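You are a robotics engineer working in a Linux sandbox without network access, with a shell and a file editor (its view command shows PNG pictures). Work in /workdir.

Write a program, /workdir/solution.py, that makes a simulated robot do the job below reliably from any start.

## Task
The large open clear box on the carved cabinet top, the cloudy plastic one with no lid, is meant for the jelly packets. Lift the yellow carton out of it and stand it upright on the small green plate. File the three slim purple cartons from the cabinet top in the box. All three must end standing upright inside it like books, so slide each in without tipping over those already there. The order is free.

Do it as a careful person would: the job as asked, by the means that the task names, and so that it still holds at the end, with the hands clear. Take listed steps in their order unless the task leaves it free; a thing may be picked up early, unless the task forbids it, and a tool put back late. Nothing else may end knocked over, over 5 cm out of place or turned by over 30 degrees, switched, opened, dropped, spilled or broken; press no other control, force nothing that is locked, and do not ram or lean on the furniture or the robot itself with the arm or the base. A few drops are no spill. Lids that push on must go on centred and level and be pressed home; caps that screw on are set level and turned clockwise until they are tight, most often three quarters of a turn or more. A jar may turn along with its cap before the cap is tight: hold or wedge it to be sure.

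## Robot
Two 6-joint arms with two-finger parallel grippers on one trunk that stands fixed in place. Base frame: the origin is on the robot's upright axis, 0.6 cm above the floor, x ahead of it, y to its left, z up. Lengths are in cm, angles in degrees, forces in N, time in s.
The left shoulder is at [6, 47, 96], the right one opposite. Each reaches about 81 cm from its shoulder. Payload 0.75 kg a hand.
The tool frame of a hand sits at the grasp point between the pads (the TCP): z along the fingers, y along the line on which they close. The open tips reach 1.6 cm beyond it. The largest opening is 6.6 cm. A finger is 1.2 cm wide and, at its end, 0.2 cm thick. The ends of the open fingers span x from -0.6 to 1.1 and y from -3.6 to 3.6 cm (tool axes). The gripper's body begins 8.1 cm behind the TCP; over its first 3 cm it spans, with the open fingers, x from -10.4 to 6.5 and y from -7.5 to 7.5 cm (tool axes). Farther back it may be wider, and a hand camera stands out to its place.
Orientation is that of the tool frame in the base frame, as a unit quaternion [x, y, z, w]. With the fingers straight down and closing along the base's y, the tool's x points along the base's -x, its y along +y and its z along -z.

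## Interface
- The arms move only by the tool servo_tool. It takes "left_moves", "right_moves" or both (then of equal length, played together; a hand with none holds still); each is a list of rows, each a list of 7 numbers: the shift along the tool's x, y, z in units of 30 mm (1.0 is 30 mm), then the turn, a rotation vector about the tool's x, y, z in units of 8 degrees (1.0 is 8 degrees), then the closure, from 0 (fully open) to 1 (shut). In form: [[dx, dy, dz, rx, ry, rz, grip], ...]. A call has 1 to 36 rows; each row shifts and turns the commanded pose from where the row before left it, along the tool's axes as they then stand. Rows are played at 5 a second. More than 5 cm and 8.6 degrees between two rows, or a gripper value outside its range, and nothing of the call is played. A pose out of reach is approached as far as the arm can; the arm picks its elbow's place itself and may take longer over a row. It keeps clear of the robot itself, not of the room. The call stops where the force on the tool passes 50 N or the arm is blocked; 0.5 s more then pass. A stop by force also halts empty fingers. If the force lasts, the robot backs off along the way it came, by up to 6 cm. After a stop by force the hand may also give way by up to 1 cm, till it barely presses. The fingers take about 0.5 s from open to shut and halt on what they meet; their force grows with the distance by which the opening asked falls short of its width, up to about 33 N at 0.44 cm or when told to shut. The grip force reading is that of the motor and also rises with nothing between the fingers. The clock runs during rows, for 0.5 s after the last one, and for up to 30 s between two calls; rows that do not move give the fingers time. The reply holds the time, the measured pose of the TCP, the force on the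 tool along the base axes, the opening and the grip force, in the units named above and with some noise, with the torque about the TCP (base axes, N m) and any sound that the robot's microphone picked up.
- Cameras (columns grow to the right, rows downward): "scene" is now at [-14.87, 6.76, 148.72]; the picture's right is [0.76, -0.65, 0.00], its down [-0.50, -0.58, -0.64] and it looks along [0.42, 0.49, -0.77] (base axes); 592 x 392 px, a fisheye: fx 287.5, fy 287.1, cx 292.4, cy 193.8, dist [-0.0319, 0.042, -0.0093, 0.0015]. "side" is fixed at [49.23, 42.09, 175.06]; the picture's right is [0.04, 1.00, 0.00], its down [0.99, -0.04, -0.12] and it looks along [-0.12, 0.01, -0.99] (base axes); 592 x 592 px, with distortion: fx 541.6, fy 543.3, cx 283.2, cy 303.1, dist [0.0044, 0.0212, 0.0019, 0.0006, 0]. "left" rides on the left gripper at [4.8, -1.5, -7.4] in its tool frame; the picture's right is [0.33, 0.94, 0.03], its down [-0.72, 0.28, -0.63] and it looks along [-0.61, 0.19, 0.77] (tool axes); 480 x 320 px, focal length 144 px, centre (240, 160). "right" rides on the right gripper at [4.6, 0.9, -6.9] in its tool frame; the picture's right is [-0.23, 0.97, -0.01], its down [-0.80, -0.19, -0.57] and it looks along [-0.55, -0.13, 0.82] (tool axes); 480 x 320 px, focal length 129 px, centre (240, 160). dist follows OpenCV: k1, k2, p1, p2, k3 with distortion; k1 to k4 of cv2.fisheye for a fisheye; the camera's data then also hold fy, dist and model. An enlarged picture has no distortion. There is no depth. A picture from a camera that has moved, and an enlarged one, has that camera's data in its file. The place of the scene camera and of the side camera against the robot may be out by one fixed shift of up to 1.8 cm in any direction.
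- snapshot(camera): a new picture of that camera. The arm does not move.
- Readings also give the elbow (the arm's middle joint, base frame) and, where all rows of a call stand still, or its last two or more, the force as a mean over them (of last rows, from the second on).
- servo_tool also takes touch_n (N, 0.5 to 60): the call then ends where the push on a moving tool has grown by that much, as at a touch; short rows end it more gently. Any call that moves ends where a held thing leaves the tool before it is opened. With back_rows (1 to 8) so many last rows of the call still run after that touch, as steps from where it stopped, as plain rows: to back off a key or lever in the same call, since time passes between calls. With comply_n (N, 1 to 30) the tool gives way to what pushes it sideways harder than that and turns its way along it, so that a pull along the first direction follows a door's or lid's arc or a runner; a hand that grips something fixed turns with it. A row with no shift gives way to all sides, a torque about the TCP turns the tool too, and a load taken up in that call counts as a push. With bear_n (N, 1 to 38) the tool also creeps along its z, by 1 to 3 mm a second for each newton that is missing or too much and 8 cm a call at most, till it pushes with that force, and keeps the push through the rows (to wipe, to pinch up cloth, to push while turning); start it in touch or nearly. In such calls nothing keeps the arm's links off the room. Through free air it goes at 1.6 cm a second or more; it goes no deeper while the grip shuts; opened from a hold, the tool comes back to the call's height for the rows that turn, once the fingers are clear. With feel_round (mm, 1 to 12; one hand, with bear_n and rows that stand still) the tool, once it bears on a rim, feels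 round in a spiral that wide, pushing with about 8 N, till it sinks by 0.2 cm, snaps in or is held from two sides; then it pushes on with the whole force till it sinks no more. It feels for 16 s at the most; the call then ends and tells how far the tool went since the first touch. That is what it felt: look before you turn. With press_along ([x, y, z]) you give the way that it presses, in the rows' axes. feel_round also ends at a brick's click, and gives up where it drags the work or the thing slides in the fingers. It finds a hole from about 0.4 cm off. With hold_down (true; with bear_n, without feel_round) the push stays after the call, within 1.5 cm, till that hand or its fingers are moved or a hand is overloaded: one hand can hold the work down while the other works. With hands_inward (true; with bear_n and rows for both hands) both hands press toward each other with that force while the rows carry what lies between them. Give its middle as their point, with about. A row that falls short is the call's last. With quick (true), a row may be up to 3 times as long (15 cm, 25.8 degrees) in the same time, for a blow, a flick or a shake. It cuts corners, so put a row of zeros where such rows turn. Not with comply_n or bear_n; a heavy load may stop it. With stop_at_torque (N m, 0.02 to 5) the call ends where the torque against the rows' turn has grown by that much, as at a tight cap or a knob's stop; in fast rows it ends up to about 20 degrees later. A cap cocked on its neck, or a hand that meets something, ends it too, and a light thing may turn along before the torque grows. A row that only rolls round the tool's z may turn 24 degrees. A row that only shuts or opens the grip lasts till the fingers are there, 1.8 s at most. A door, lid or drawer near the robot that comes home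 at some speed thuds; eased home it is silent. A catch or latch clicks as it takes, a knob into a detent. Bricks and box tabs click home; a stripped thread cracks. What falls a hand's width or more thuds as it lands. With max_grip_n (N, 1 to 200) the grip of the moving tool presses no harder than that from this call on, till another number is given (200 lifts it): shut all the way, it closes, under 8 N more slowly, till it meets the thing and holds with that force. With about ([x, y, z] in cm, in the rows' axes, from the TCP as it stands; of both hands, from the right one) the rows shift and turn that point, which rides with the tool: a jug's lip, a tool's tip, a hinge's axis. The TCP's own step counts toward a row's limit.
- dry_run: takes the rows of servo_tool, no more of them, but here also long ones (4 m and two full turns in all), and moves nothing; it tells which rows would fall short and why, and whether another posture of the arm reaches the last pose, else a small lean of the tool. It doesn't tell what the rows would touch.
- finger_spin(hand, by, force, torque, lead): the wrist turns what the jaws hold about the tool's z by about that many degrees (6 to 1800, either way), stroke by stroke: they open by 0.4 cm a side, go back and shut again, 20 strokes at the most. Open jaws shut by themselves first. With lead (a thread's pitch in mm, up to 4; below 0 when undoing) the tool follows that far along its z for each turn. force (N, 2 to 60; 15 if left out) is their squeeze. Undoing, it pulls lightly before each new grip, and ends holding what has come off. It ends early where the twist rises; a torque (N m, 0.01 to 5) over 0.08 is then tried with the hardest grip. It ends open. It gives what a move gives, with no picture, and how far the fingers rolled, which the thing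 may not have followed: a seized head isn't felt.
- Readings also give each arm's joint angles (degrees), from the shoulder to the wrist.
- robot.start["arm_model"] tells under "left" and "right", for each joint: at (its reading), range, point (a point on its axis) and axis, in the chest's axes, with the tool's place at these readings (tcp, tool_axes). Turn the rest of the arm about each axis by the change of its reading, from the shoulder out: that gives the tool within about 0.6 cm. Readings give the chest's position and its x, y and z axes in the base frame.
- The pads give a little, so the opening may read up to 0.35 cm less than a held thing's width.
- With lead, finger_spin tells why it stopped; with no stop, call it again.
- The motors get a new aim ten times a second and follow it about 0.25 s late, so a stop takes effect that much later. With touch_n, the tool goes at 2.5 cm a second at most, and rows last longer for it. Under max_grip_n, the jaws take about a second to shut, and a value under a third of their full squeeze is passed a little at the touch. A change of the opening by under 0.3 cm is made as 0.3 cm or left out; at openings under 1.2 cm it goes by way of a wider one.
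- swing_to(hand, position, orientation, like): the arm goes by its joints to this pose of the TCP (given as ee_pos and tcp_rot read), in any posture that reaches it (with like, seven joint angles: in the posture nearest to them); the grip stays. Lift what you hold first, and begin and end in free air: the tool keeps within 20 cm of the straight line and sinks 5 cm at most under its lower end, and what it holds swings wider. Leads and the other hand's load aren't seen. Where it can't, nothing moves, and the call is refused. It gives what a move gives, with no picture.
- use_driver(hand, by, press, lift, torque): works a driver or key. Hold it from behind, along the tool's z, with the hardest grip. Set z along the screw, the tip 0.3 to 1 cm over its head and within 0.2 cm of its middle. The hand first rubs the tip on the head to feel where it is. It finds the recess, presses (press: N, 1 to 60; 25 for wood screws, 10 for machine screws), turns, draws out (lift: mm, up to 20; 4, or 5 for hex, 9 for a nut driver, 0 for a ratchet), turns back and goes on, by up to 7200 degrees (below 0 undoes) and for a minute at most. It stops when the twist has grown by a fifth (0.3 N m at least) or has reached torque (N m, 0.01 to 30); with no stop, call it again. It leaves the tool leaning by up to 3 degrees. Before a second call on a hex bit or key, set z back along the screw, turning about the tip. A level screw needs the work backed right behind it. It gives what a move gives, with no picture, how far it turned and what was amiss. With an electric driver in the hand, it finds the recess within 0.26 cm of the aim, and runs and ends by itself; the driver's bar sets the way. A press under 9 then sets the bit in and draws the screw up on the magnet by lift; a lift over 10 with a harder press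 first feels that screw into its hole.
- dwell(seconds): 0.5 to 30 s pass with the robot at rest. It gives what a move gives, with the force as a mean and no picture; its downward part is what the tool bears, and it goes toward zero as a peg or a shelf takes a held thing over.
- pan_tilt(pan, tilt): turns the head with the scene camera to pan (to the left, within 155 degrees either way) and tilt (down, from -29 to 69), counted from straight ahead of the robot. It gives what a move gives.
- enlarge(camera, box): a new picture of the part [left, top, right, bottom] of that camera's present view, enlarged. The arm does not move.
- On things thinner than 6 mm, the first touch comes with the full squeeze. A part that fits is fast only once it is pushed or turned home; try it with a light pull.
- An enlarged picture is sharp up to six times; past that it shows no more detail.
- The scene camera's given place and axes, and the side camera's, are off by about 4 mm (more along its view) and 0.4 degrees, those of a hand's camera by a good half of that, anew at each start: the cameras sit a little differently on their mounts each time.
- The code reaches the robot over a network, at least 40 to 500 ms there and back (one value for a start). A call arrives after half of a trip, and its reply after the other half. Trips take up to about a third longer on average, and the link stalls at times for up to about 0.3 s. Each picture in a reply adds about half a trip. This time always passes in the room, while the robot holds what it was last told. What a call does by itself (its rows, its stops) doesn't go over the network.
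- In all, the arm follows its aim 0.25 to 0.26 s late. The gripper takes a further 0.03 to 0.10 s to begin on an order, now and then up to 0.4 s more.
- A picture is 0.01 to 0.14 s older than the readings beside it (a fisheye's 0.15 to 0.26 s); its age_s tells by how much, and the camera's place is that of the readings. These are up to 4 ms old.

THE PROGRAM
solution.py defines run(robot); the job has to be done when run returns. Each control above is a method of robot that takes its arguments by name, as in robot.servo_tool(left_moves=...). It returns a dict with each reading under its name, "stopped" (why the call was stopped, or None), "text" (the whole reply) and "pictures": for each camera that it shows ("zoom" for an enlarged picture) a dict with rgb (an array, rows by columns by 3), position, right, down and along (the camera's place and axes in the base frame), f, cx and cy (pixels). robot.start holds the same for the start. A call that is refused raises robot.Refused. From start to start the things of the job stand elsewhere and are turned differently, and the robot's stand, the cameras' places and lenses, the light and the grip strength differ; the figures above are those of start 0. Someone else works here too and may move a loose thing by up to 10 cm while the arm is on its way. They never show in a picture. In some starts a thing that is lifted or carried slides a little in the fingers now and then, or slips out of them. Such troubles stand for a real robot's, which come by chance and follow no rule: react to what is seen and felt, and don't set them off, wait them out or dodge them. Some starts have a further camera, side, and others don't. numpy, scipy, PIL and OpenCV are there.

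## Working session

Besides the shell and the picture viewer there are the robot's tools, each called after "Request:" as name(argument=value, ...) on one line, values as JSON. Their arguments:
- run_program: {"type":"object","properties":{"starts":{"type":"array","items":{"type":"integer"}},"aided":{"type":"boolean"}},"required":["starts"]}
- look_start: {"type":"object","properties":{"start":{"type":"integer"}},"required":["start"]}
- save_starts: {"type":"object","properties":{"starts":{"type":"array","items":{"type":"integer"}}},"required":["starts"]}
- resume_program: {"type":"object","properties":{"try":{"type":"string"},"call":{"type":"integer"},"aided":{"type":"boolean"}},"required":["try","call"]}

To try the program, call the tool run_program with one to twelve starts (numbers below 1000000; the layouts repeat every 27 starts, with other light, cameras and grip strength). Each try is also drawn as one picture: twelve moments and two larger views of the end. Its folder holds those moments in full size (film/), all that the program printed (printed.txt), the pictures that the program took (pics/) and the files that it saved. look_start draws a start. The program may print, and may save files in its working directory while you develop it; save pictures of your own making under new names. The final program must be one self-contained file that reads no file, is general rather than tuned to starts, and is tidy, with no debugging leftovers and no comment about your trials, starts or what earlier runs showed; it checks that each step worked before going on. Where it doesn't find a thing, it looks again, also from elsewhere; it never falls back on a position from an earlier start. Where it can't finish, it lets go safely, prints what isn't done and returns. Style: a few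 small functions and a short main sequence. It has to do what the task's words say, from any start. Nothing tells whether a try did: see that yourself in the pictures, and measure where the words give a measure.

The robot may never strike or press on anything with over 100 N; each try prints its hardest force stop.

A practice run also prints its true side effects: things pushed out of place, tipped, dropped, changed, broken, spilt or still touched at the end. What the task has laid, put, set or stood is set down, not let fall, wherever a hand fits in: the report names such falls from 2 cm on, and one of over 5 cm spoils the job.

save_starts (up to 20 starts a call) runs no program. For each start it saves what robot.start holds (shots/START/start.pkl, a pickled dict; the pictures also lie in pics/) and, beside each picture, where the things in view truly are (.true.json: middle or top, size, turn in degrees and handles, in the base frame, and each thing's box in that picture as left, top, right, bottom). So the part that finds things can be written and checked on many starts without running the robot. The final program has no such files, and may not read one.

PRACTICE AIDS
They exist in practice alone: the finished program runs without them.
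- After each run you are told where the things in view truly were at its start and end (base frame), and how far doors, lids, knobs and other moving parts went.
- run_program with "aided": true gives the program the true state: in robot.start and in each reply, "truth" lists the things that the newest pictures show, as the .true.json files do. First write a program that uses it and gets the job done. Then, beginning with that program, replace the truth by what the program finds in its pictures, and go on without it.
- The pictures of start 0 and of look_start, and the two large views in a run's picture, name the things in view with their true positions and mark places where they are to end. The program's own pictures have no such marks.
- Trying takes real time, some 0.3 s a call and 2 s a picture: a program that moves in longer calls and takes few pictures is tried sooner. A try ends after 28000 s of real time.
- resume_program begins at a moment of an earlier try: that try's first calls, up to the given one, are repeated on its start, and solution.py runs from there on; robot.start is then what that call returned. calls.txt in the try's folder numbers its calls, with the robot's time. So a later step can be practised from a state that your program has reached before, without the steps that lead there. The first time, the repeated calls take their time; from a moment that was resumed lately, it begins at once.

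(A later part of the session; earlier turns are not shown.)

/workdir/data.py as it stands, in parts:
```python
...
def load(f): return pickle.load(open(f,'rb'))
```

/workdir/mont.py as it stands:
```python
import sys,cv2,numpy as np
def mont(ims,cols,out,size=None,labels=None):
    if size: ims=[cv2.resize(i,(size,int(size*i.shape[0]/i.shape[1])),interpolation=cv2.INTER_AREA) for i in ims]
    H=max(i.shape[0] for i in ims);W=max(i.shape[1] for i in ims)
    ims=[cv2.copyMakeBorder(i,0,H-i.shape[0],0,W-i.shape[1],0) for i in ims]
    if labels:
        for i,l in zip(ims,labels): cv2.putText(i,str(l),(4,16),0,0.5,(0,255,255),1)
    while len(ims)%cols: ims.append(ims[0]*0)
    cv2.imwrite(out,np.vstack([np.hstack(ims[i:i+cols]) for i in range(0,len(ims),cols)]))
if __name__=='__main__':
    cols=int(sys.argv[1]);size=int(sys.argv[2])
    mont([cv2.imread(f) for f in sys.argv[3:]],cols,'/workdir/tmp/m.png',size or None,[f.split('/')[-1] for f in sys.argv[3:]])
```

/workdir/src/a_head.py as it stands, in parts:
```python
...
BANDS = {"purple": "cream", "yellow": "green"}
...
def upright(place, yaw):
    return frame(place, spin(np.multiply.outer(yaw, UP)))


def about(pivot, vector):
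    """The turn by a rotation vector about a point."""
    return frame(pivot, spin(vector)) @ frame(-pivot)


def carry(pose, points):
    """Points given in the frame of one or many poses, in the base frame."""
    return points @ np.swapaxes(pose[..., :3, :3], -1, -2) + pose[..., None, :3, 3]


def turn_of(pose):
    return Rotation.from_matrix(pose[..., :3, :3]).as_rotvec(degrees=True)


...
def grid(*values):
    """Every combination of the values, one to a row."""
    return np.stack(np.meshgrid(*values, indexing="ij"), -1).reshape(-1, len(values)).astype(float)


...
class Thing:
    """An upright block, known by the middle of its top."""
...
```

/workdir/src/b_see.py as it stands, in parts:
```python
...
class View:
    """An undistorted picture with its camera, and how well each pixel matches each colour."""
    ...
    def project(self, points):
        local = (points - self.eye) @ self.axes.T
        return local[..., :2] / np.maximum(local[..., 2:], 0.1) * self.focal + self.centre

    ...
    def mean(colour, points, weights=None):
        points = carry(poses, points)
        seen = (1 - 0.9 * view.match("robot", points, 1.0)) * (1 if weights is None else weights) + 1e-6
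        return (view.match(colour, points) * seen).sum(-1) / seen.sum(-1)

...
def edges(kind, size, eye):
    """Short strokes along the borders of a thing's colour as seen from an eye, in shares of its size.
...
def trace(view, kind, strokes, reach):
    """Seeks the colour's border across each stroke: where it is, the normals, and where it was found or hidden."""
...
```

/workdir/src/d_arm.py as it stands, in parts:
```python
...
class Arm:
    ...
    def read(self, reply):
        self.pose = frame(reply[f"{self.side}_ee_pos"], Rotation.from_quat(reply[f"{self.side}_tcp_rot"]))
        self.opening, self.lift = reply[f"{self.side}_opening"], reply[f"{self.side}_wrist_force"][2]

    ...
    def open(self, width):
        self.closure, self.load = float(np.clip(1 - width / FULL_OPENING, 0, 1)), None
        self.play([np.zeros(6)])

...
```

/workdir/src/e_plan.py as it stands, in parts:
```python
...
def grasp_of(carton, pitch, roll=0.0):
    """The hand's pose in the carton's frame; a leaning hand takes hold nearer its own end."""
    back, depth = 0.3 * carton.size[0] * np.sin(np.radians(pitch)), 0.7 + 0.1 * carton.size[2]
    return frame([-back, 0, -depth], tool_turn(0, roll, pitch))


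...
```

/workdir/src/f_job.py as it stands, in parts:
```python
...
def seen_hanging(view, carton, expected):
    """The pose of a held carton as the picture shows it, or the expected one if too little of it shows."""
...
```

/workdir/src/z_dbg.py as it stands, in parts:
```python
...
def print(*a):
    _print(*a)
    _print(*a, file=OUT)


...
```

```bash
cd /workdir && grep -v "^  sight" runs/008_start21/dbg.txt | cut -c1-250 | sed -n '52,200p' | grep -v SCENE
```

```text
  mv l 8 [56.84 27.13 97.11] lag [0.   0.3  0.08] F [-17.7, 7.4, -3.4] 2.99 77.8 
  LOOK #51 carton [56.4, 26.8, 94.1] rel [-0.45 -0.32  2.99] yaw 3.71 tilt 4 foot [87.9, 100.2] hand [ 1.29 -1.23 -3.11]
changed 0
  hanging [ 0.58  0.2   0.58 -3.15  2.22  3.62] 0.59 0.31
  HANG #51 expE [ 0.36  0.24 -1.18] -3.67 fitE [ 0.7   0.11 -0.57] -0.16 tilt fit 4.45 true 4
  mv l 3 [56.94 26.41 95.42] lag [ 0.18  0.08 -0.11] F [-28.8, 12.8, -7.9] 2.99 79.5 
  mv l 4 [56.61 26.46 90.38] lag [ 0.02 -0.08 -0.84] F [19.5, -6.7, 3.0] 2.99 80.9 
  mv l 4 [56.76 26.51 87.71] lag [ 0.01 -0.2  -0.24] F [12.3, -5.4, 3.8] 2.99 82.5 
  mv l 5 [56.87 26.52 83.71] lag [ 0.11 -0.31  0.36] F [4.8, -2.6, 5.0] 2.99 84.1 
  mv l 3 [56.84 26.63 80.63] lag [ 0.18 -0.3   0.18] F [6.3, -3.5, 4.0] 2.99 85.3 
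  mv l 2 [56.86 26.6  80.23] lag [ 0.2  -0.33  0.33] F [5.5, -2.9, 4.6] 2.99 86.3 
  mv l 2 [56.94 26.6  80.19] lag [ 0.28 -0.33  0.84] F [-8.4, 2.9, 9.8] 2.99 87.3 
  contact [ 0.17 -0.03  0.57]
  LOOK #59 carton [56.5, 26.5, 77.1] rel [-0.44 -0.12  2.91] yaw 4.37 tilt 0 foot [71.1, 83.1] hand [-2.37  3.16 -2.7 ]
  mv l 2 [56.94 26.6  80.18] lag [ 0.28 -0.33  0.32] F [-13.5, 5.6, 4.9] 2.99 88.5 
  mv l 1 [56.74 26.66 79.92] lag [ 0.08 -0.27  0.06] F [-12.6, 4.8, 2.7] 4.51 89.6 
  mv l 8 [56.43 26.62 87.86] lag [-0.31 -0.04 -2.56] F [-3.2, -0.2, -8.7] 4.51 91.8 
  mv l 14 [ 32.14  47.13 121.13] lag [ 0.15  0.13 -0.87] F [2.3, -0.4, -8.6] 4.51 95.2 
plan [[13.8, 13.1, 13.3], [13.9, 13.2, 13.4], [7.0, 6.3, 0.0]]
TRANSFER purple [62.75 -9.87 81.69] 22.59 right 30.0 0.0 to [49.59  0.44 81.69] 91.36 13.18
  mv r 18 [ 58.25 -11.87  87.07] lag [-0.11 -0.17  0.31] F [-16.3, -11.9, 1.9] 5.3 104.7 
  SIGHT #66 [62.02 -8.72 82.42] 22.21 off [ 0.14 -0.51  1.5 ] E [ 0.42  0.38 -0.28] 0.21 size [ 8.3  3.1 12. ]
  mv r 3 [ 57.66 -10.43  87.58] lag [-0.07 -0.09  0.39] F [-19.3, -16.2, 0.3] 5.3 106.3 
  SIGHT #68 [62.08 -8.77 82.38] 21.94 off [-0.03 -0.48  1.09] E [ 0.48  0.33 -0.32] -0.06 size [ 8.3  3.1 12. ]
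  mv r 3 [58.49 -9.97 85.29] lag [-0.29  0.07  0.46] F [-15.7, -10.8, 3.0] 5.3 107.8 
  mv r 2 [ 58.73 -10.13  85.23] lag [-0.27  0.07  0.47] F [-17.7, -14.1, 3.9] 5.3 108.9 
  mv r 5 [60.99 -9.12 80.29] lag [-0.2   0.19  0.3 ] F [-23.4, -16.9, 3.5] 5.3 110.5 
  LOOK #72 carton [61.6, -9.1, 76.7] rel [ 0.58 -0.2   2.41] yaw 1.42 tilt 0 foot [70.7, 82.7] hand [20.58  0.28 29.62]
  mv r 2 [61.   -9.12 80.3 ] lag [-0.19  0.19  0.31] F [-15.8, -10.7, 4.6] 3.01 112.9 
  LOOK #74 carton [61.5, -9.0, 76.7] rel [ 0.51 -0.06  2.4 ] yaw 1.42 tilt 0 foot [70.7, 82.7] hand [20.58  0.28 29.62]
  mv r 9 [60.48 -9.43 94.42] lag [-0.22 -0.03 -2.87] F [-3.0, -2.0, -9.8] 3.01 115.5 
  LOOK #76 carton [60.9, -9.3, 89.4] rel [ 0.44 -0.03  0.98] yaw 2.37 tilt 2 foot [83.2, 95.5] hand [20.63  0.29 28.18]
  mv r 12 [49.84 -1.06 84.1 ] lag [ 0.22 -0.25  0.34] F [-23.9, -18.3, 1.5] 3.01 118.7 
  LOOK #79 carton [50.0, -0.3, 79.2] rel [ 0.76 -0.17  1.1 ] yaw 2.12 tilt 1 foot [73.2, 85.3] hand [90.88 -0.15 30.25]
changed 0
  hanging [-1.01  0.35 -0.4  -1.84  0.53  1.17] 0.66 0.28
  HANG #79 expE [-0.17  0.51  0.72] -2.12 fitE [-0.3  -0.55  0.32] -0.96 tilt fit 2.02 true 1
  mv r 3 [49.88  0.28 82.64] lag [ 0.2  -0.18  0.38] F [-16.3, -12.1, 1.5] 3.01 120.4 
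  mv r 2 [49.97  0.4  81.75] lag [0.28 0.01 0.77] F [-0.1, -0.1, 5.2] 3.01 121.4 
  contact [0.08 0.19 1.59]
  LOOK #82 carton [50.0, 1.2, 76.9] rel [ 0.8  -0.04  1.15] yaw 1.57 tilt 2 foot [70.8, 83.0] hand [90.43  1.56 30.67]
  mv r 2 [49.9   0.38 81.67] lag [ 0.21 -0.01  0.23] F [3.2, 2.1, 0.6] 3.01 122.6 
  mv r 1 [49.76  0.29 81.72] lag [ 0.07 -0.1   0.28] F [-23.4, -20.4, 0.7] 5.5 123.6 
  mv r 8 [49.6   0.14 89.93] lag [-0.16 -0.15 -2.29] F [-5.1, -3.7, -8.1] 5.5 126.0 
  mv r 18 [ 32.18 -47.58 121.18] lag [ 0.19 -0.58 -0.82] F [1.3, 2.0, -9.6] 5.5 130.2 
plan [[17.6, 16.6, 17.0], [7.5, 6.7, 6.9], [7.0, 6.3, 0.0]]
TRANSFER purple [50.6   0.61 81.69] 273.23 left 20.0 4.0 to [57.35 13.73 82.14] 0.95 7.46
  mv l 18 [49.76  4.23 86.7 ] lag [-0.15  0.09 -0.05] F [-16.5, 15.4, 0.5] 5.61 138.6 
  SIGHT #89 [50.04  0.83 81.97] 272.55 off [-2.64 -0.7   2.73] E [ 0.14 -0.47 -0.73] 0.55 size [ 8.3  3.1 12. ]
  mv l 3 [49.82  3.43 84.88] lag [0.09 0.   0.03] F [-13.2, 12.4, -0.2] 5.61 140.4 
  mv l 2 [49.66  3.51 84.81] lag [ 0.16 -0.    0.04] F [-15.7, 13.6, 0.3] 5.61 141.4 
  mv l 5 [49.88  1.9  79.98] lag [ 0.04  0.21 -0.03] F [-20.9, 20.0, 4.0] 5.61 143.0 
  LOOK #93 carton [49.9, 1.3, 76.7] rel [0.6  0.02 2.72] yaw 2.19 tilt 0 foot [70.7, 82.7] hand [-90.19   3.06  17.16]
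  mv l 2 [49.99  1.69 80.07] lag [0.15 0.   0.06] F [-18.9, 17.7, 2.4] 3.06 145.6 
  LOOK #95 carton [50.0, 1.3, 76.7] rel [0.39 0.01 2.63] yaw 2.24 tilt 2 foot [70.7, 82.7] hand [-90.24   3.24  17.49]
  mv l 9 [49.62  2.11 94.42] lag [ 0.22 -0.12 -2.41] F [25.1, -24.4, 2.0] 3.06 148.2 
  LOOK #97 carton [49.7, 1.6, 91.1] rel [0.51 0.08 2.68] yaw 2.37 tilt 2 foot [85.0, 97.2] hand [-90.37   5.24  18.81]
  mv l 18 [56.44 13.52 96.94] lag [-0.05 -0.19 -0.14] F [9.6, -8.0, 6.1] 3.06 152.7 
  LOOK #100 carton [56.6, 13.0, 93.3] rel [ 0.15 -0.52  2.36] yaw 1.44 tilt 8 foot [87.1, 99.5] hand [ 0.56 -0.1  19.81]
changed 0
  hanging [ 0.11  0.08 -0.08 -7.67  0.43  1.29] 0.51 0.37
  HANG #100 expE [ 0.68  0.52 -0.55] -1.44 fitE [ 0.76 -0.21 -0.57] -0.18 tilt fit 7.79 true 8
  mv l 3 [56.46 14.15 95.5 ] lag [ 0.01  0.05 -0.08] F [-25.0, 22.0, -7.8] 3.06 154.3 
  mv l 5 [56.49 13.7  91.4 ] lag [ 0.11 -0.15  0.38] F [5.2, -3.7, 6.4] 3.06 155.9 
  mv l 4 [56.37 13.95 86.82] lag [ 0.08 -0.1   0.26] F [5.6, -4.4, 4.5] 3.06 157.3 
  mv l 4 [56.46 13.89 82.86] lag [ 0.14 -0.11  0.18] F [5.4, -4.7, 4.8] 3.04 158.8 
  mv l 2 [56.33 13.86 81.64] lag [ 0.08 -0.15  0.33] F [4.2, -3.2, 4.8] 3.04 159.8 
  mv l 2 [56.33 13.87 81.09] lag [ 0.08 -0.14  0.33] F [5.3, -3.9, 5.4] 3.04 160.8 
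  mv l 2 [56.41 13.81 80.89] lag [ 0.16 -0.2   0.68] F [0.5, -1.4, 6.6] 3.04 161.8 
  mv l 2 [56.59 13.73 80.87] lag [ 0.34 -0.28  1.21] F [-7.6, 6.2, 11.4] 3.04 162.9 
  contact [ 0.19 -0.17  0.57]
  LOOK #109 carton [56.6, 13.7, 77.1] rel [ 0.01 -0.03  2.23] yaw 2.41 tilt 0 foot [71.1, 83.1] hand [-0.41  7.19 21.11]
  mv l 2 [56.59 13.73 80.86] lag [ 0.34 -0.28  0.47] F [-6.0, 5.1, 3.9] 3.04 164.1 
  mv l 1 [56.5  13.82 80.8 ] lag [ 0.25 -0.19  0.41] F [-2.0, 2.6, 3.1] 4.44 164.9 
  mv l 8 [56.38 13.78 88.62] lag [-0.12 -0.04 -2.68] F [-2.8, 2.2, -8.2] 4.44 167.1 
  mv l 16 [ 32.07  46.96 121.33] lag [ 0.08 -0.04 -0.67] F [1.6, -1.0, -9.3] 4.44 171.0 
plan [[13.2, 13.1, 14.5], [0.0, 6.4, 7.1], [7.2, 7.0, 0.0]]
TRANSFER purple [ 57.73 -22.63  81.69] 19.06 right 15.0 0.0 to [49.47 -5.54 81.69] 106.09 13.15
  mv r 15 [ 54.86 -23.48  87.19] lag [-0.09  0.11  0.43] F [-13.2, -6.7, 2.2] 5.21 179.0 
  SIGHT #116 [ 56.63 -21.77  81.71] 18.76 off [-3.79  3.63  1.19] E [ 0.03 -0.37 -0.99] -0.24 size [ 8.3  3.1 12. ]
  mv r 3 [ 54.97 -22.43  84.99] lag [0.35 0.16 0.87] F [5.5, 1.4, 5.4] 5.21 180.6 
  mv r 2 [ 54.45 -22.38  84.31] lag [0.26 0.26 0.63] F [2.4, 0.5, 5.0] 5.21 181.7 
  mv r 5 [ 55.39 -22.1   79.45] lag [-0.36  0.14  0.29] F [-15.1, -7.5, 3.9] 5.21 183.3 
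  mv r 2 [ 56.19 -21.88  79.92] lag [-0.18  0.23  0.43] F [-17.8, -8.8, 2.8] 5.21 184.3 
  LOOK #121 carton [56.6, -21.4, 76.7] rel [0.54 0.33 2.78] yaw 1.48 tilt 0 foot [70.7, 82.7] hand [17.52  2.68 19.87]
  mv r 2 [ 56.33 -21.93  79.96] lag [-0.04  0.18  0.47] F [-4.0, -2.7, 3.1] 3.01 186.9 
  LOOK #123 carton [56.7, -21.8, 76.7] rel [0.39 0.01 2.74] yaw 1.26 tilt 3 foot [70.7, 82.8] hand [17.74  2.45 20.32]
  mv r 9 [ 55.78 -21.94  94.46] lag [-0.23  0.04 -2.19] F [-2.0, -0.6, -9.4] 3.01 189.5 
  LOOK #125 carton [55.9, -21.6, 87.6] rel [ 0.22  0.29 -0.86] yaw 2.46 tilt 5 foot [81.3, 94.0] hand [17.54  2.82 17.32]
  mv r 15 [49.71 -6.08 84.18] lag [0.06 0.08 0.42] F [-25.7, -20.5, -0.3] 3.01 193.3 
  LOOK #128 carton [49.8, -5.9, 77.4] rel [ 0.15 -0.14 -0.78] yaw 2.28 tilt 5 foot [71.0, 83.8] hand [105.72  -0.23  15.31]
changed 0
  hanging [-0.4   0.09  0.45 -3.43  5.99 -0.47] 0.29 0.26
  HANG #128 expE [-0.26  0.47  2.6 ] -2.28 fitE [ 0.29 -0.45  3.09] -2.95 tilt fit 6.75 true 5
  mv r 3 [49.94 -5.89 83.8 ] lag [0.34 0.35 1.54] F [5.4, 3.5, 10.0] 3.01 195.0 
  mv r 2 [50.36 -6.32 83.54] lag [1.05 0.19 2.4 ] F [14.2, 7.1, 14.8] 3.01 196.0 
  mv r 2 [50.4  -6.44 83.46] lag [ 1.79 -0.09  3.18] F [-2.4, -8.1, 16.2] 3.04 197.1 
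  mv r 2 [50.29 -6.5  83.4 ] lag [ 2.43 -0.43  3.9 ] F [-15.3, -22.2, 18.5] 3.01 198.1 
  mv r 3 [50.22 -5.88 83.03] lag [ 2.99 -0.15  5.96] F [-8.5, -17.6, 32.6] 3.08 199.3 
TROUBLE the right arm stopped: it fell short
  mv r 18 [ 33.76 -44.75 119.09] lag [ 1.77  2.25 -2.91] F [1.1, 0.7, -10.8] 3.04 203.6 
missing ['a purple carton'] left 0
cpu 36
```

```bash
cd /workdir && cat > lg.py <<'E'
import pickle,cv2,numpy as np,sys,glob
from mont import mont
def log(run):
    f=sorted(glob.glob(f'/workdir/runs/{run}/log.pkl'))[-1]
    L=pickle.load(open(f,'rb'))
    for l in L:
        if l[0] in('left','right','zoom','scene','side') and 'rgb' in l[2]: l[2]['rgb']=cv2.imdecode(l[2]['rgb'],1)
    return L
def pics(L): return {l[1]:l for l in L if isinstance(l[2],dict) and 'rgb' in l[2]}
if __name__=='__main__':
    ims=[];lab=[]
    for a in sys.argv[3:]:
        if 'start' in a: P=pics(log(a));r=a
        else: ims.append(P[int(a)][2]['rgb'][...,::-1].copy());lab.append(r+' '+a)
    mont(ims,int(sys.argv[1]),'/workdir/tmp/m.png',int(sys.argv[2]) or None,lab)
E
python3 lg.py 4 400 008_start21 68 72 74 76 116 123 125 129 51 52 100 101
```

```text
Traceback (most recent call last):
  File "/workdir/lg.py", line 14, in <module>
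    else: ims.append(P[int(a)][2]['rgb'][...,::-1].copy());lab.append(r+' '+a)
                     ~^^^^^^^^
KeyError: 129
```

View /workdir/tmp/m.png

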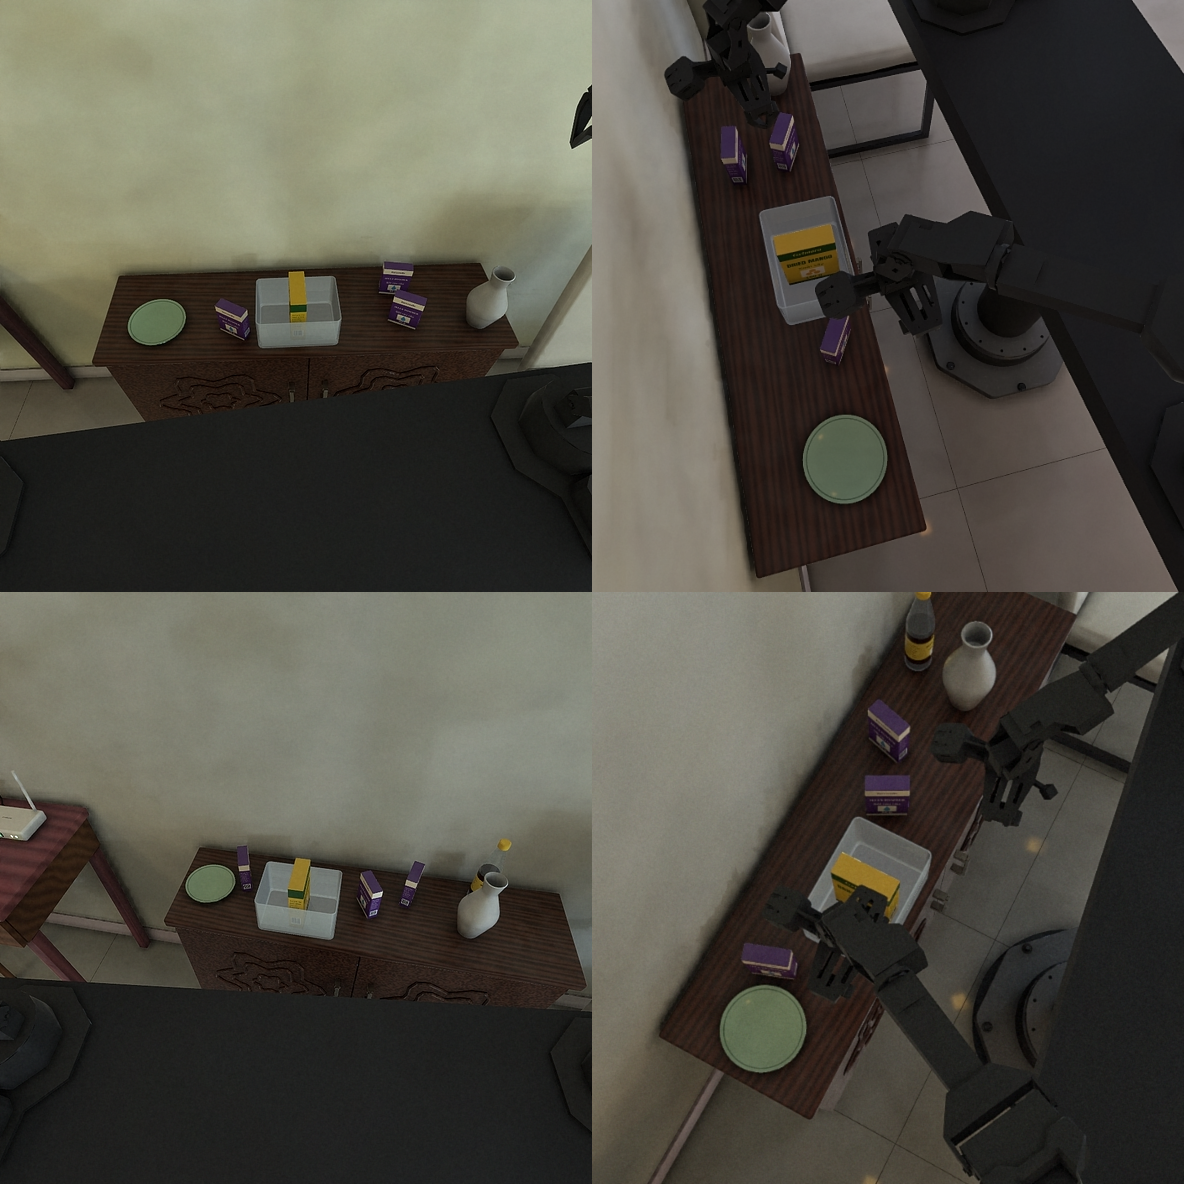

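```bash
cd /workdir && python3 lg.py 4 400 008_start21 68 72 74 76 116 123 125 51 007_start4 44 49 51 26 008_start21 127 50 99 78
```

```text
(no output)
```

View /workdir/tmp/m.png

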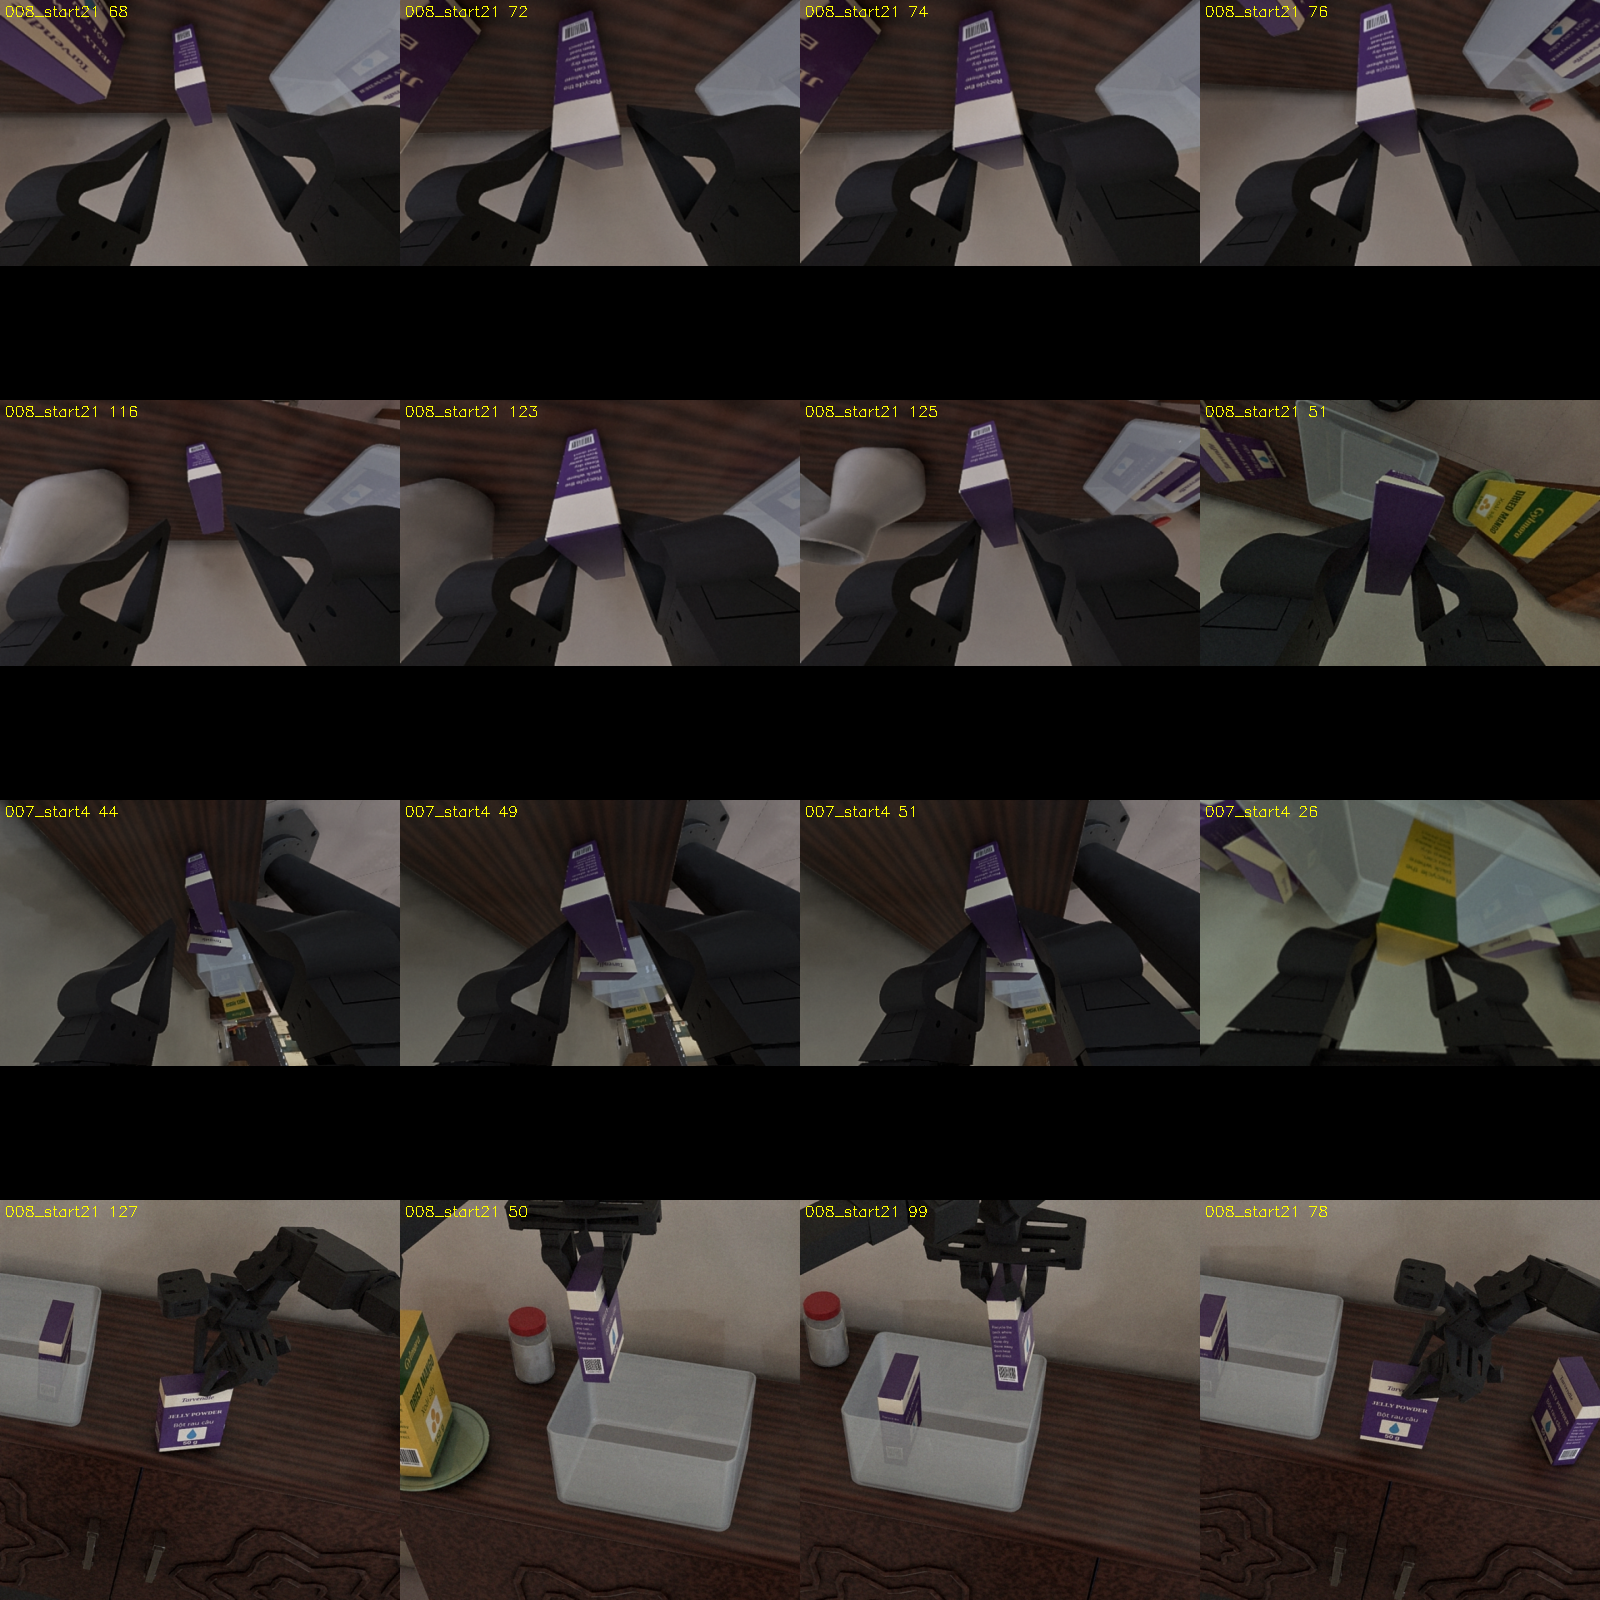

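```bash
cd /workdir && grep -E "LOOK|TRANSFER|SIGHT|contact|HANG|gauge|changed" runs/008_start10/dbg.txt | cut -c1-190; grep -E "TRANSFER|SIGHT|gauge|changed|HANG" runs/008_start0/dbg.txt | cut -c1-190;  grep LOOK runs/008_start0/dbg.txt | grep -o "rel \[[^]]*\]" | tr '\n' ' '; python3 - <<'E'
from lg import *
L=log('008_start21')
print([(l[1],l[2]['left_grasp_force'],l[2]['right_grasp_force']) for l in L if l[0]=='servo_tool' and max(l[2]['left_grasp_force'],l[2]['right_grasp_force'])>3][::3])
E
```

```text
  SIGHT #11 [53.04 -5.43 86.16] -4.31 off [-1.03 -0.39  1.99] E [-1.46 -0.73 -0.64] -0.31 size [11.4  4.1 17. ]
gauge 1.02 [-1.21 -0.75 -1.54] 68.06 [ 8.09  2.98 11.63] [11.12  4.04 16.93]
  SIGHT #14 [54.33 -5.23 86.09] -4.42 off [-0.6  -1.96  2.45] E [-0.17 -0.53 -0.71] -0.42 size [11.4  4.1 17. ]
gauge 1.0 [-0.52 -0.63 -0.8 ] 68.65 [ 8.1   2.98 11.65] [11.14  4.05 16.96]
TRANSFER yellow [54.36 -5.23 86.06] -3.77 left 45.0 -8.0 to [58.06 32.66 86.51] -20.0 10.39
  SIGHT #19 [55.54 -4.22 87.03] -3.78 off [-1.25  0.46  0.02] E [1.04 0.48 0.23] 0.22 size [11.4  4.1 17. ]
  SIGHT #21 [55.52 -4.26 87.01] -3.77 off [-1.37  0.4  -0.06] E [1.02 0.44 0.21] 0.23 size [11.4  4.1 17. ]
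  LOOK #25 carton [54.5, -4.7, 78.3] rel [ 1.28 -0.46  2.53] yaw -0.55 tilt 0 foot [69.8, 86.8] hand [-3.45 -6.52 45.1 ]
  LOOK #27 carton [54.5, -4.6, 78.3] rel [ 1.32 -0.41  2.69] yaw -0.6 tilt 1 foot [69.8, 86.9] hand [-3.4  -6.41 44.94]
  LOOK #29 carton [54.1, -3.8, 91.6] rel [ 1.56 -0.53  2.82] yaw -0.49 tilt 3 foot [82.9, 100.3] hand [-3.51 -7.98 45.92]
  LOOK #32 carton [57.7, 33.7, 83.2] rel [1.39 1.1  2.98] yaw 2.26 tilt 6 foot [74.3, 92.0] hand [-20.26  -0.6   45.68]
changed 0
  HANG #32 expE [ 0.58 -1.45 -0.54] -2.26 fitE [ 0.31 -0.28 -1.03] -1.07 tilt fit 6.26 true 6
  contact [ 0.65 -0.14  0.25]
  LOOK #40 carton [58.3, 33.0, 79.1] rel [1.11 0.54 2.68] yaw 1.55 tilt 1 foot [70.5, 87.7] hand [-21.55  -6.9   46.55]
TRANSFER purple [ 50.13 -24.47  80.31] 2.3 right 25.0 0.0 to [54.45 -5.22 80.76] -3.6 6.36
  SIGHT #47 [ 49.7  -24.53  81.21] 1.17 off [ 0.01 -0.77  4.  ] E [-0.5  -0.53  0.16] -0.83 size [ 8.3  3.1 11.7]
  LOOK #50 carton [50.2, -24.0, 75.2] rel [1.49 0.63 1.51] yaw 4.74 tilt 0 foot [69.4, 81.1] hand [-2.74 -0.24 23.91]
  LOOK #52 carton [50.2, -23.8, 75.3] rel [1.28 0.84 1.59] yaw 4.02 tilt 3 foot [69.4, 81.2] hand [-3.02 -0.4  24.38]
  LOOK #54 carton [49.9, -24.3, 89.8] rel [1.48 0.41 1.63] yaw 2.65 tilt 4 foot [83.8, 95.8] hand [-2.65 -0.99 22.4 ]
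  LOOK #57 carton [54.9, -4.9, 91.2] rel [1.72 0.63 1.88] yaw 2.5 tilt 3 foot [85.1, 97.3] hand [-3.5   1.16 25.87]
changed 0
  HANG #57 expE [-0.66 -0.51  0.03] -2.52 fitE [-0.56 -0.49 -0.32] -1.05 tilt fit 3.64 true 3
  contact [0.46 0.18 0.49]
  LOOK #65 carton [55.3, -4.3, 75.7] rel [1.26 1.   1.78] yaw 3.08 tilt 0 foot [69.8, 81.5] hand [-5.08  3.17 23.56]
TRANSFER purple [ 61.13 -23.17  80.31] 304.69 right 10.0 4.0 to [ 54.07 -11.22  80.76] -3.6 7.0
  SIGHT #72 [ 61.35 -22.84  80.73] 303.96 off [-0.67 -2.29  2.93] E [-0.05 -0.14 -0.32] -0.04 size [ 8.3  3.1 11.7]
  LOOK #75 carton [61.4, -22.7, 75.2] rel [0.4  0.31 2.24] yaw 3.25 tilt 0 foot [69.4, 81.1] hand [-59.25   2.28   7.95]
  LOOK #77 carton [61.5, -22.6, 75.3] rel [0.29 0.26 2.29] yaw 3.35 tilt 1 foot [69.4, 81.1] hand [-59.35   2.23   7.84]
  LOOK #79 carton [60.8, -22.9, 89.1] rel [0.4  0.45 2.36] yaw 2.33 tilt 2 foot [83.1, 95.0] hand [-59.33   5.53   8.08]
  LOOK #82 carton [54.5, -11.0, 91.6] rel [0.95 0.33 2.34] yaw 2.7 tilt 6 foot [85.4, 97.8] hand [-3.7   1.05 11.22]
changed 0
  HANG #82 expE [-0.46 -0.23 -0.44] -2.72 fitE [-0.15 -0.45 -0.6 ] -0.89 tilt fit 5.96 true 6
  contact [0.37 0.03 2.74]
  LOOK #87 carton [54.6, -10.6, 78.2] rel [0.67 0.81 2.22] yaw 3.23 tilt 2 foot [72.3, 84.2] hand [-5.23  6.74  9.01]
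TRANSFER purple [52.08 12.23 80.31] 330.2 left 30.0 0.0 to [54.13  1.35 80.76] 0.33 9.06
  SIGHT #94 [53.04 12.84 81.  ] 329.93 off [-1.28 -0.39  1.06] E [ 0.84  0.04 -0.05] -0.07 size [ 8.3  3.1 11.7]
  LOOK #98 carton [52.2, 12.8, 75.2] rel [ 0.65 -0.58  1.81] yaw 1.2 tilt 0 foot [69.4, 81.1] hand [-31.2    0.65  28.55]
  LOOK #100 carton [52.4, 13.2, 75.3] rel [ 0.46 -0.28  1.81] yaw 0.82 tilt 4 foot [69.4, 81.3] hand [-30.82   1.25  28.85]
  LOOK #102 carton [52.1, 13.2, 89.0] rel [ 0.41 -0.28  1.78] yaw -0.17 tilt 4 foot [82.9, 95.1] hand [-30.83   1.25  26.66]
  LOOK #105 carton [53.1, 1.2, 91.1] rel [ 0.57 -0.75  1.76] yaw -0.16 tilt 9 foot [84.9, 97.2] hand [ 0.16 -2.79 31.93]
changed 0
  HANG #105 expE [0.78 0.56 0.18] 0.25 fitE [ 2.07  0.06 -0.38] 1.87 tilt fit 17.37 true 9
  contact [-0.63  0.72  0.9 ]
  LOOK #111 carton [51.4, 1.9, 76.8] rel [-0.85 -0.45  1.74] yaw 0.51 tilt 21 foot [69.8, 83.8] hand [-0.51 -1.66 19.35]
  SIGHT #11 [41.75 41.01 83.81] 2.78 off [-0.55  2.47  2.56] E [-1.15  0.01  0.71] -1.22 size [11.8  4.3 16.4]
gauge 1.08 [-0.94  0.41 -0.54] 63.99 [ 8.81  3.31 11.74] [12.12  4.41 17.09]
  SIGHT #14 [43.13 41.27 81.95] 2.8 off [-0.12  4.04  2.41] E [ 0.23  0.27 -1.15] -1.2 size [11.8  4.3 16.4]
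gauge 0.99 [-0.94  0.63 -0.4 ] 64.58 [ 8.77  3.3  11.68] [12.05  4.38 17.  ]
TRANSFER yellow [43.06 41.26 82.03] 3.5 left 10.0 0.0 to [41.07 76.64 82.48] 40.0 6.01
  SIGHT #19 [42.9  41.23 83.02] 2.82 off [-0.81  1.47  2.7 ] E [-0.    0.23 -0.08] -1.18 size [11.8  4.3 16.4]
changed 0
  HANG #29 expE [-0.27 -0.18 -0.58] -3.15 fitE [-0.44  0.5  -0.29] -0.12 tilt fit 1.49 true 1
TRANSFER purple [36.63 58.41 76.26] 345.92 left 5.0 0.0 to [42.84 47.99 76.71] 3.21 6.1
  SIGHT #39 [36.55 57.87 77.54] 345.45 off [-0.14  1.56  1.86] E [-0.05  0.27 -0.01] -1.55 size [ 8.6  3.2 11.3]
changed 0
  HANG #50 expE [ 0.36  0.05 -0.31] -2.8 fitE [ 0.32  0.7  -1.06] 0.48 tilt fit 1.83 true 2
TRANSFER purple [57.13 23.3  76.26] 29.01 left 10.0 0.0 to [43.22 41.2  76.71] 3.25 6.12
  SIGHT #64 [56.63 23.77 77.46] 29.13 off [-1.49  0.5  -0.48] E [ 0.03  0.17 -0.09] -0.87 size [ 8.6  3.2 11.3]
changed 0
  HANG #76 expE [ 0.28  0.01 -0.31] -3.63 fitE [ 0.27  0.43 -0.94] -0.4 tilt fit 2.25 true 2
TRANSFER purple [41.89  8.27 76.26] 28.48 left 5.0 0.0 to [43.62 34.42 76.71] 3.23 6.46
  SIGHT #91 [41.76  9.28 77.49] 28.07 off [0.51 1.22 1.64] E [-0.04  0.28 -0.06] -0.93 size [ 8.6  3.2 11.3]
  SIGHT #94 [41.75  9.31 77.52] 27.57 off [1.   1.52 2.  ] E [-0.05  0.31 -0.03] -1.43 size [ 8.6  3.2 11.3]
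changed 0
  HANG #108 expE [ 0.4   0.08 -0.39] -3.63 fitE [ 0.62  0.51 -1.51] -0.64 tilt fit 2.64 true 2
rel [ 0.99 -0.09  2.63] rel [0.98 0.07 2.63] rel [0.89 0.16 2.65] rel [ 0.94 -0.09  2.68] rel [0.97 0.08 2.73] rel [ 0.3  -0.27  1.9 ] rel [0.11 0.08 1.85] rel [ 0.   -0.11  2.01] rel [-0.12 -0.04  1.99] rel [0.03 0.1  1.86] rel [ 0.37 -0.11  1.97] rel [0.24 0.08 1.95] rel [0.16 0.4  1.98] rel [0.09 0.03 1.98] rel [0.36 0.1  1.93] rel [-0.01 -0.3   1.97] rel [-0.14 -0.06  2.04] rel [-0.1   0.17  2.17] rel [-0.26 -0.    2.06] rel [-0.04 -0.01  2.  ] [(23, 15.6, 0.0), (30, 16.2, 0.1), (34, 15.9, 0.1), (49, 16.0, 0.3), (54, 16.5, 0.1), (57, 16.0, 0.1), (73, 0.0, 12.2), (80, 0.1, 13.7), (94, 15.5, 0.0), (101, 15.1, 0.1), (104, 15.5, 0.1), (107, 15.1, 0.0), (122, 0.0, 12.6), (129, 0.0, 12.6), (132, 0.0, 13.5)]
```

```bash
cd /workdir && cat > ov.py <<'E'
exec(''.join(open(f'/workdir/src/{n}.py').read() for n in('a_head','b_see','c_room','d_arm','e_plan','f_job')))
from lg import *
np.set_printoptions(precision=2,suppress=True,linewidth=200)
dbg=dbg_scene=dbg_sight=dbg_hang=dbg_look=dbg_log=lambda *a,**k:None
def draw(view,kind,pose,size,out=400,cmap=False,reach=0.25,also=None):
    c=view.project(carry(pose,grid([-.5,.5],[-.5,.5],[0,-1])*size))
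    c=np.clip(c,-50,650)
    mid=(c.min(0)+c.max(0))/2;r=np.ptp(c,axis=0).max()*0.65;k=out/2/r
    src=np.dstack([view.colours[kind],view.colours[BANDS.get(kind,'wall')]*.6,view.colours['robot']*.6])*255 if cmap else np.clip(view.rgb*1.5,0,255)
    im=cv2.warpAffine(src[...,::-1].astype(np.uint8),np.array([[k,0,out/2-k*mid[0]],[0,k,out/2-k*mid[1]]]),(out,out))
    P=lambda p:tuple(((p-mid)*k+out/2).round().astype(int).tolist())
    if also is not None:
        for p in view.project(carry(also,edges(kind,size,carry(np.linalg.inv(also),view.eye[None]))*size).mean(1)): cv2.circle(im,P(p),1,(255,255,0),-1)
    st=carry(pose,edges(kind,size,carry(np.linalg.inv(pose),view.eye[None]))*size)
    b,o,f,h=trace(view,kind,st,reach)
    for p,ff,hh in zip(view.project(st.mean(1)),f,h): cv2.circle(im,P(p),1,(0,255,0) if ff else (255,128,0) if hh else (0,0,255),-1)
    return im
E
cat > t1.py <<'E'
from ov import *
L=log('007_start4');P=pics(L);v=View(P[44][2])
size=np.array([7.54,2.8,10.04]);tcp=np.array([40.2,-33.1,74.47])
pose=about(tcp,-np.array([-3.64,-.17,.5]))@upright([39.87,-30.77,70.23],88.63)
ims=[draw(v,'purple',pose,size),draw(v,'purple',pose,size,cmap=True)]
for n in (49,51):
    v=View(P[n][2]);pose=upright([39.6,-30.4,69.2],88);ims+=[draw(v,'purple',pose,size,cmap=True)]
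L=log('008_start10');P=pics(L);sc=[l for l in L if l[0]=='scene'][-1][2];w=View(P[92][2]).white
v=View(P[104][2],sc['shift'],w);size=sc['sizes']['purple'];c=Thing('purple',np.zeros(3),0,size)
pose=[l for l in L if l[0]=='aim' and l[1]==103][0][2][2]@np.linalg.inv(grasp_of(c,30))
f=seen_hanging(v,c,pose);print(turn_of(np.linalg.inv(pose)@f))
ims+=[draw(v,'purple',f,size,also=pose),draw(v,'purple',f,size,cmap=True),P[105][2]['rgb'][:,40:440,::-1].copy(),P[111][2]['rgb'][:,40:440,::-1].copy()]
mont(ims,4,'tmp/m.png')
E
python3 t1.py
```

```text
[ -2.65 -14.57   0.53]
```

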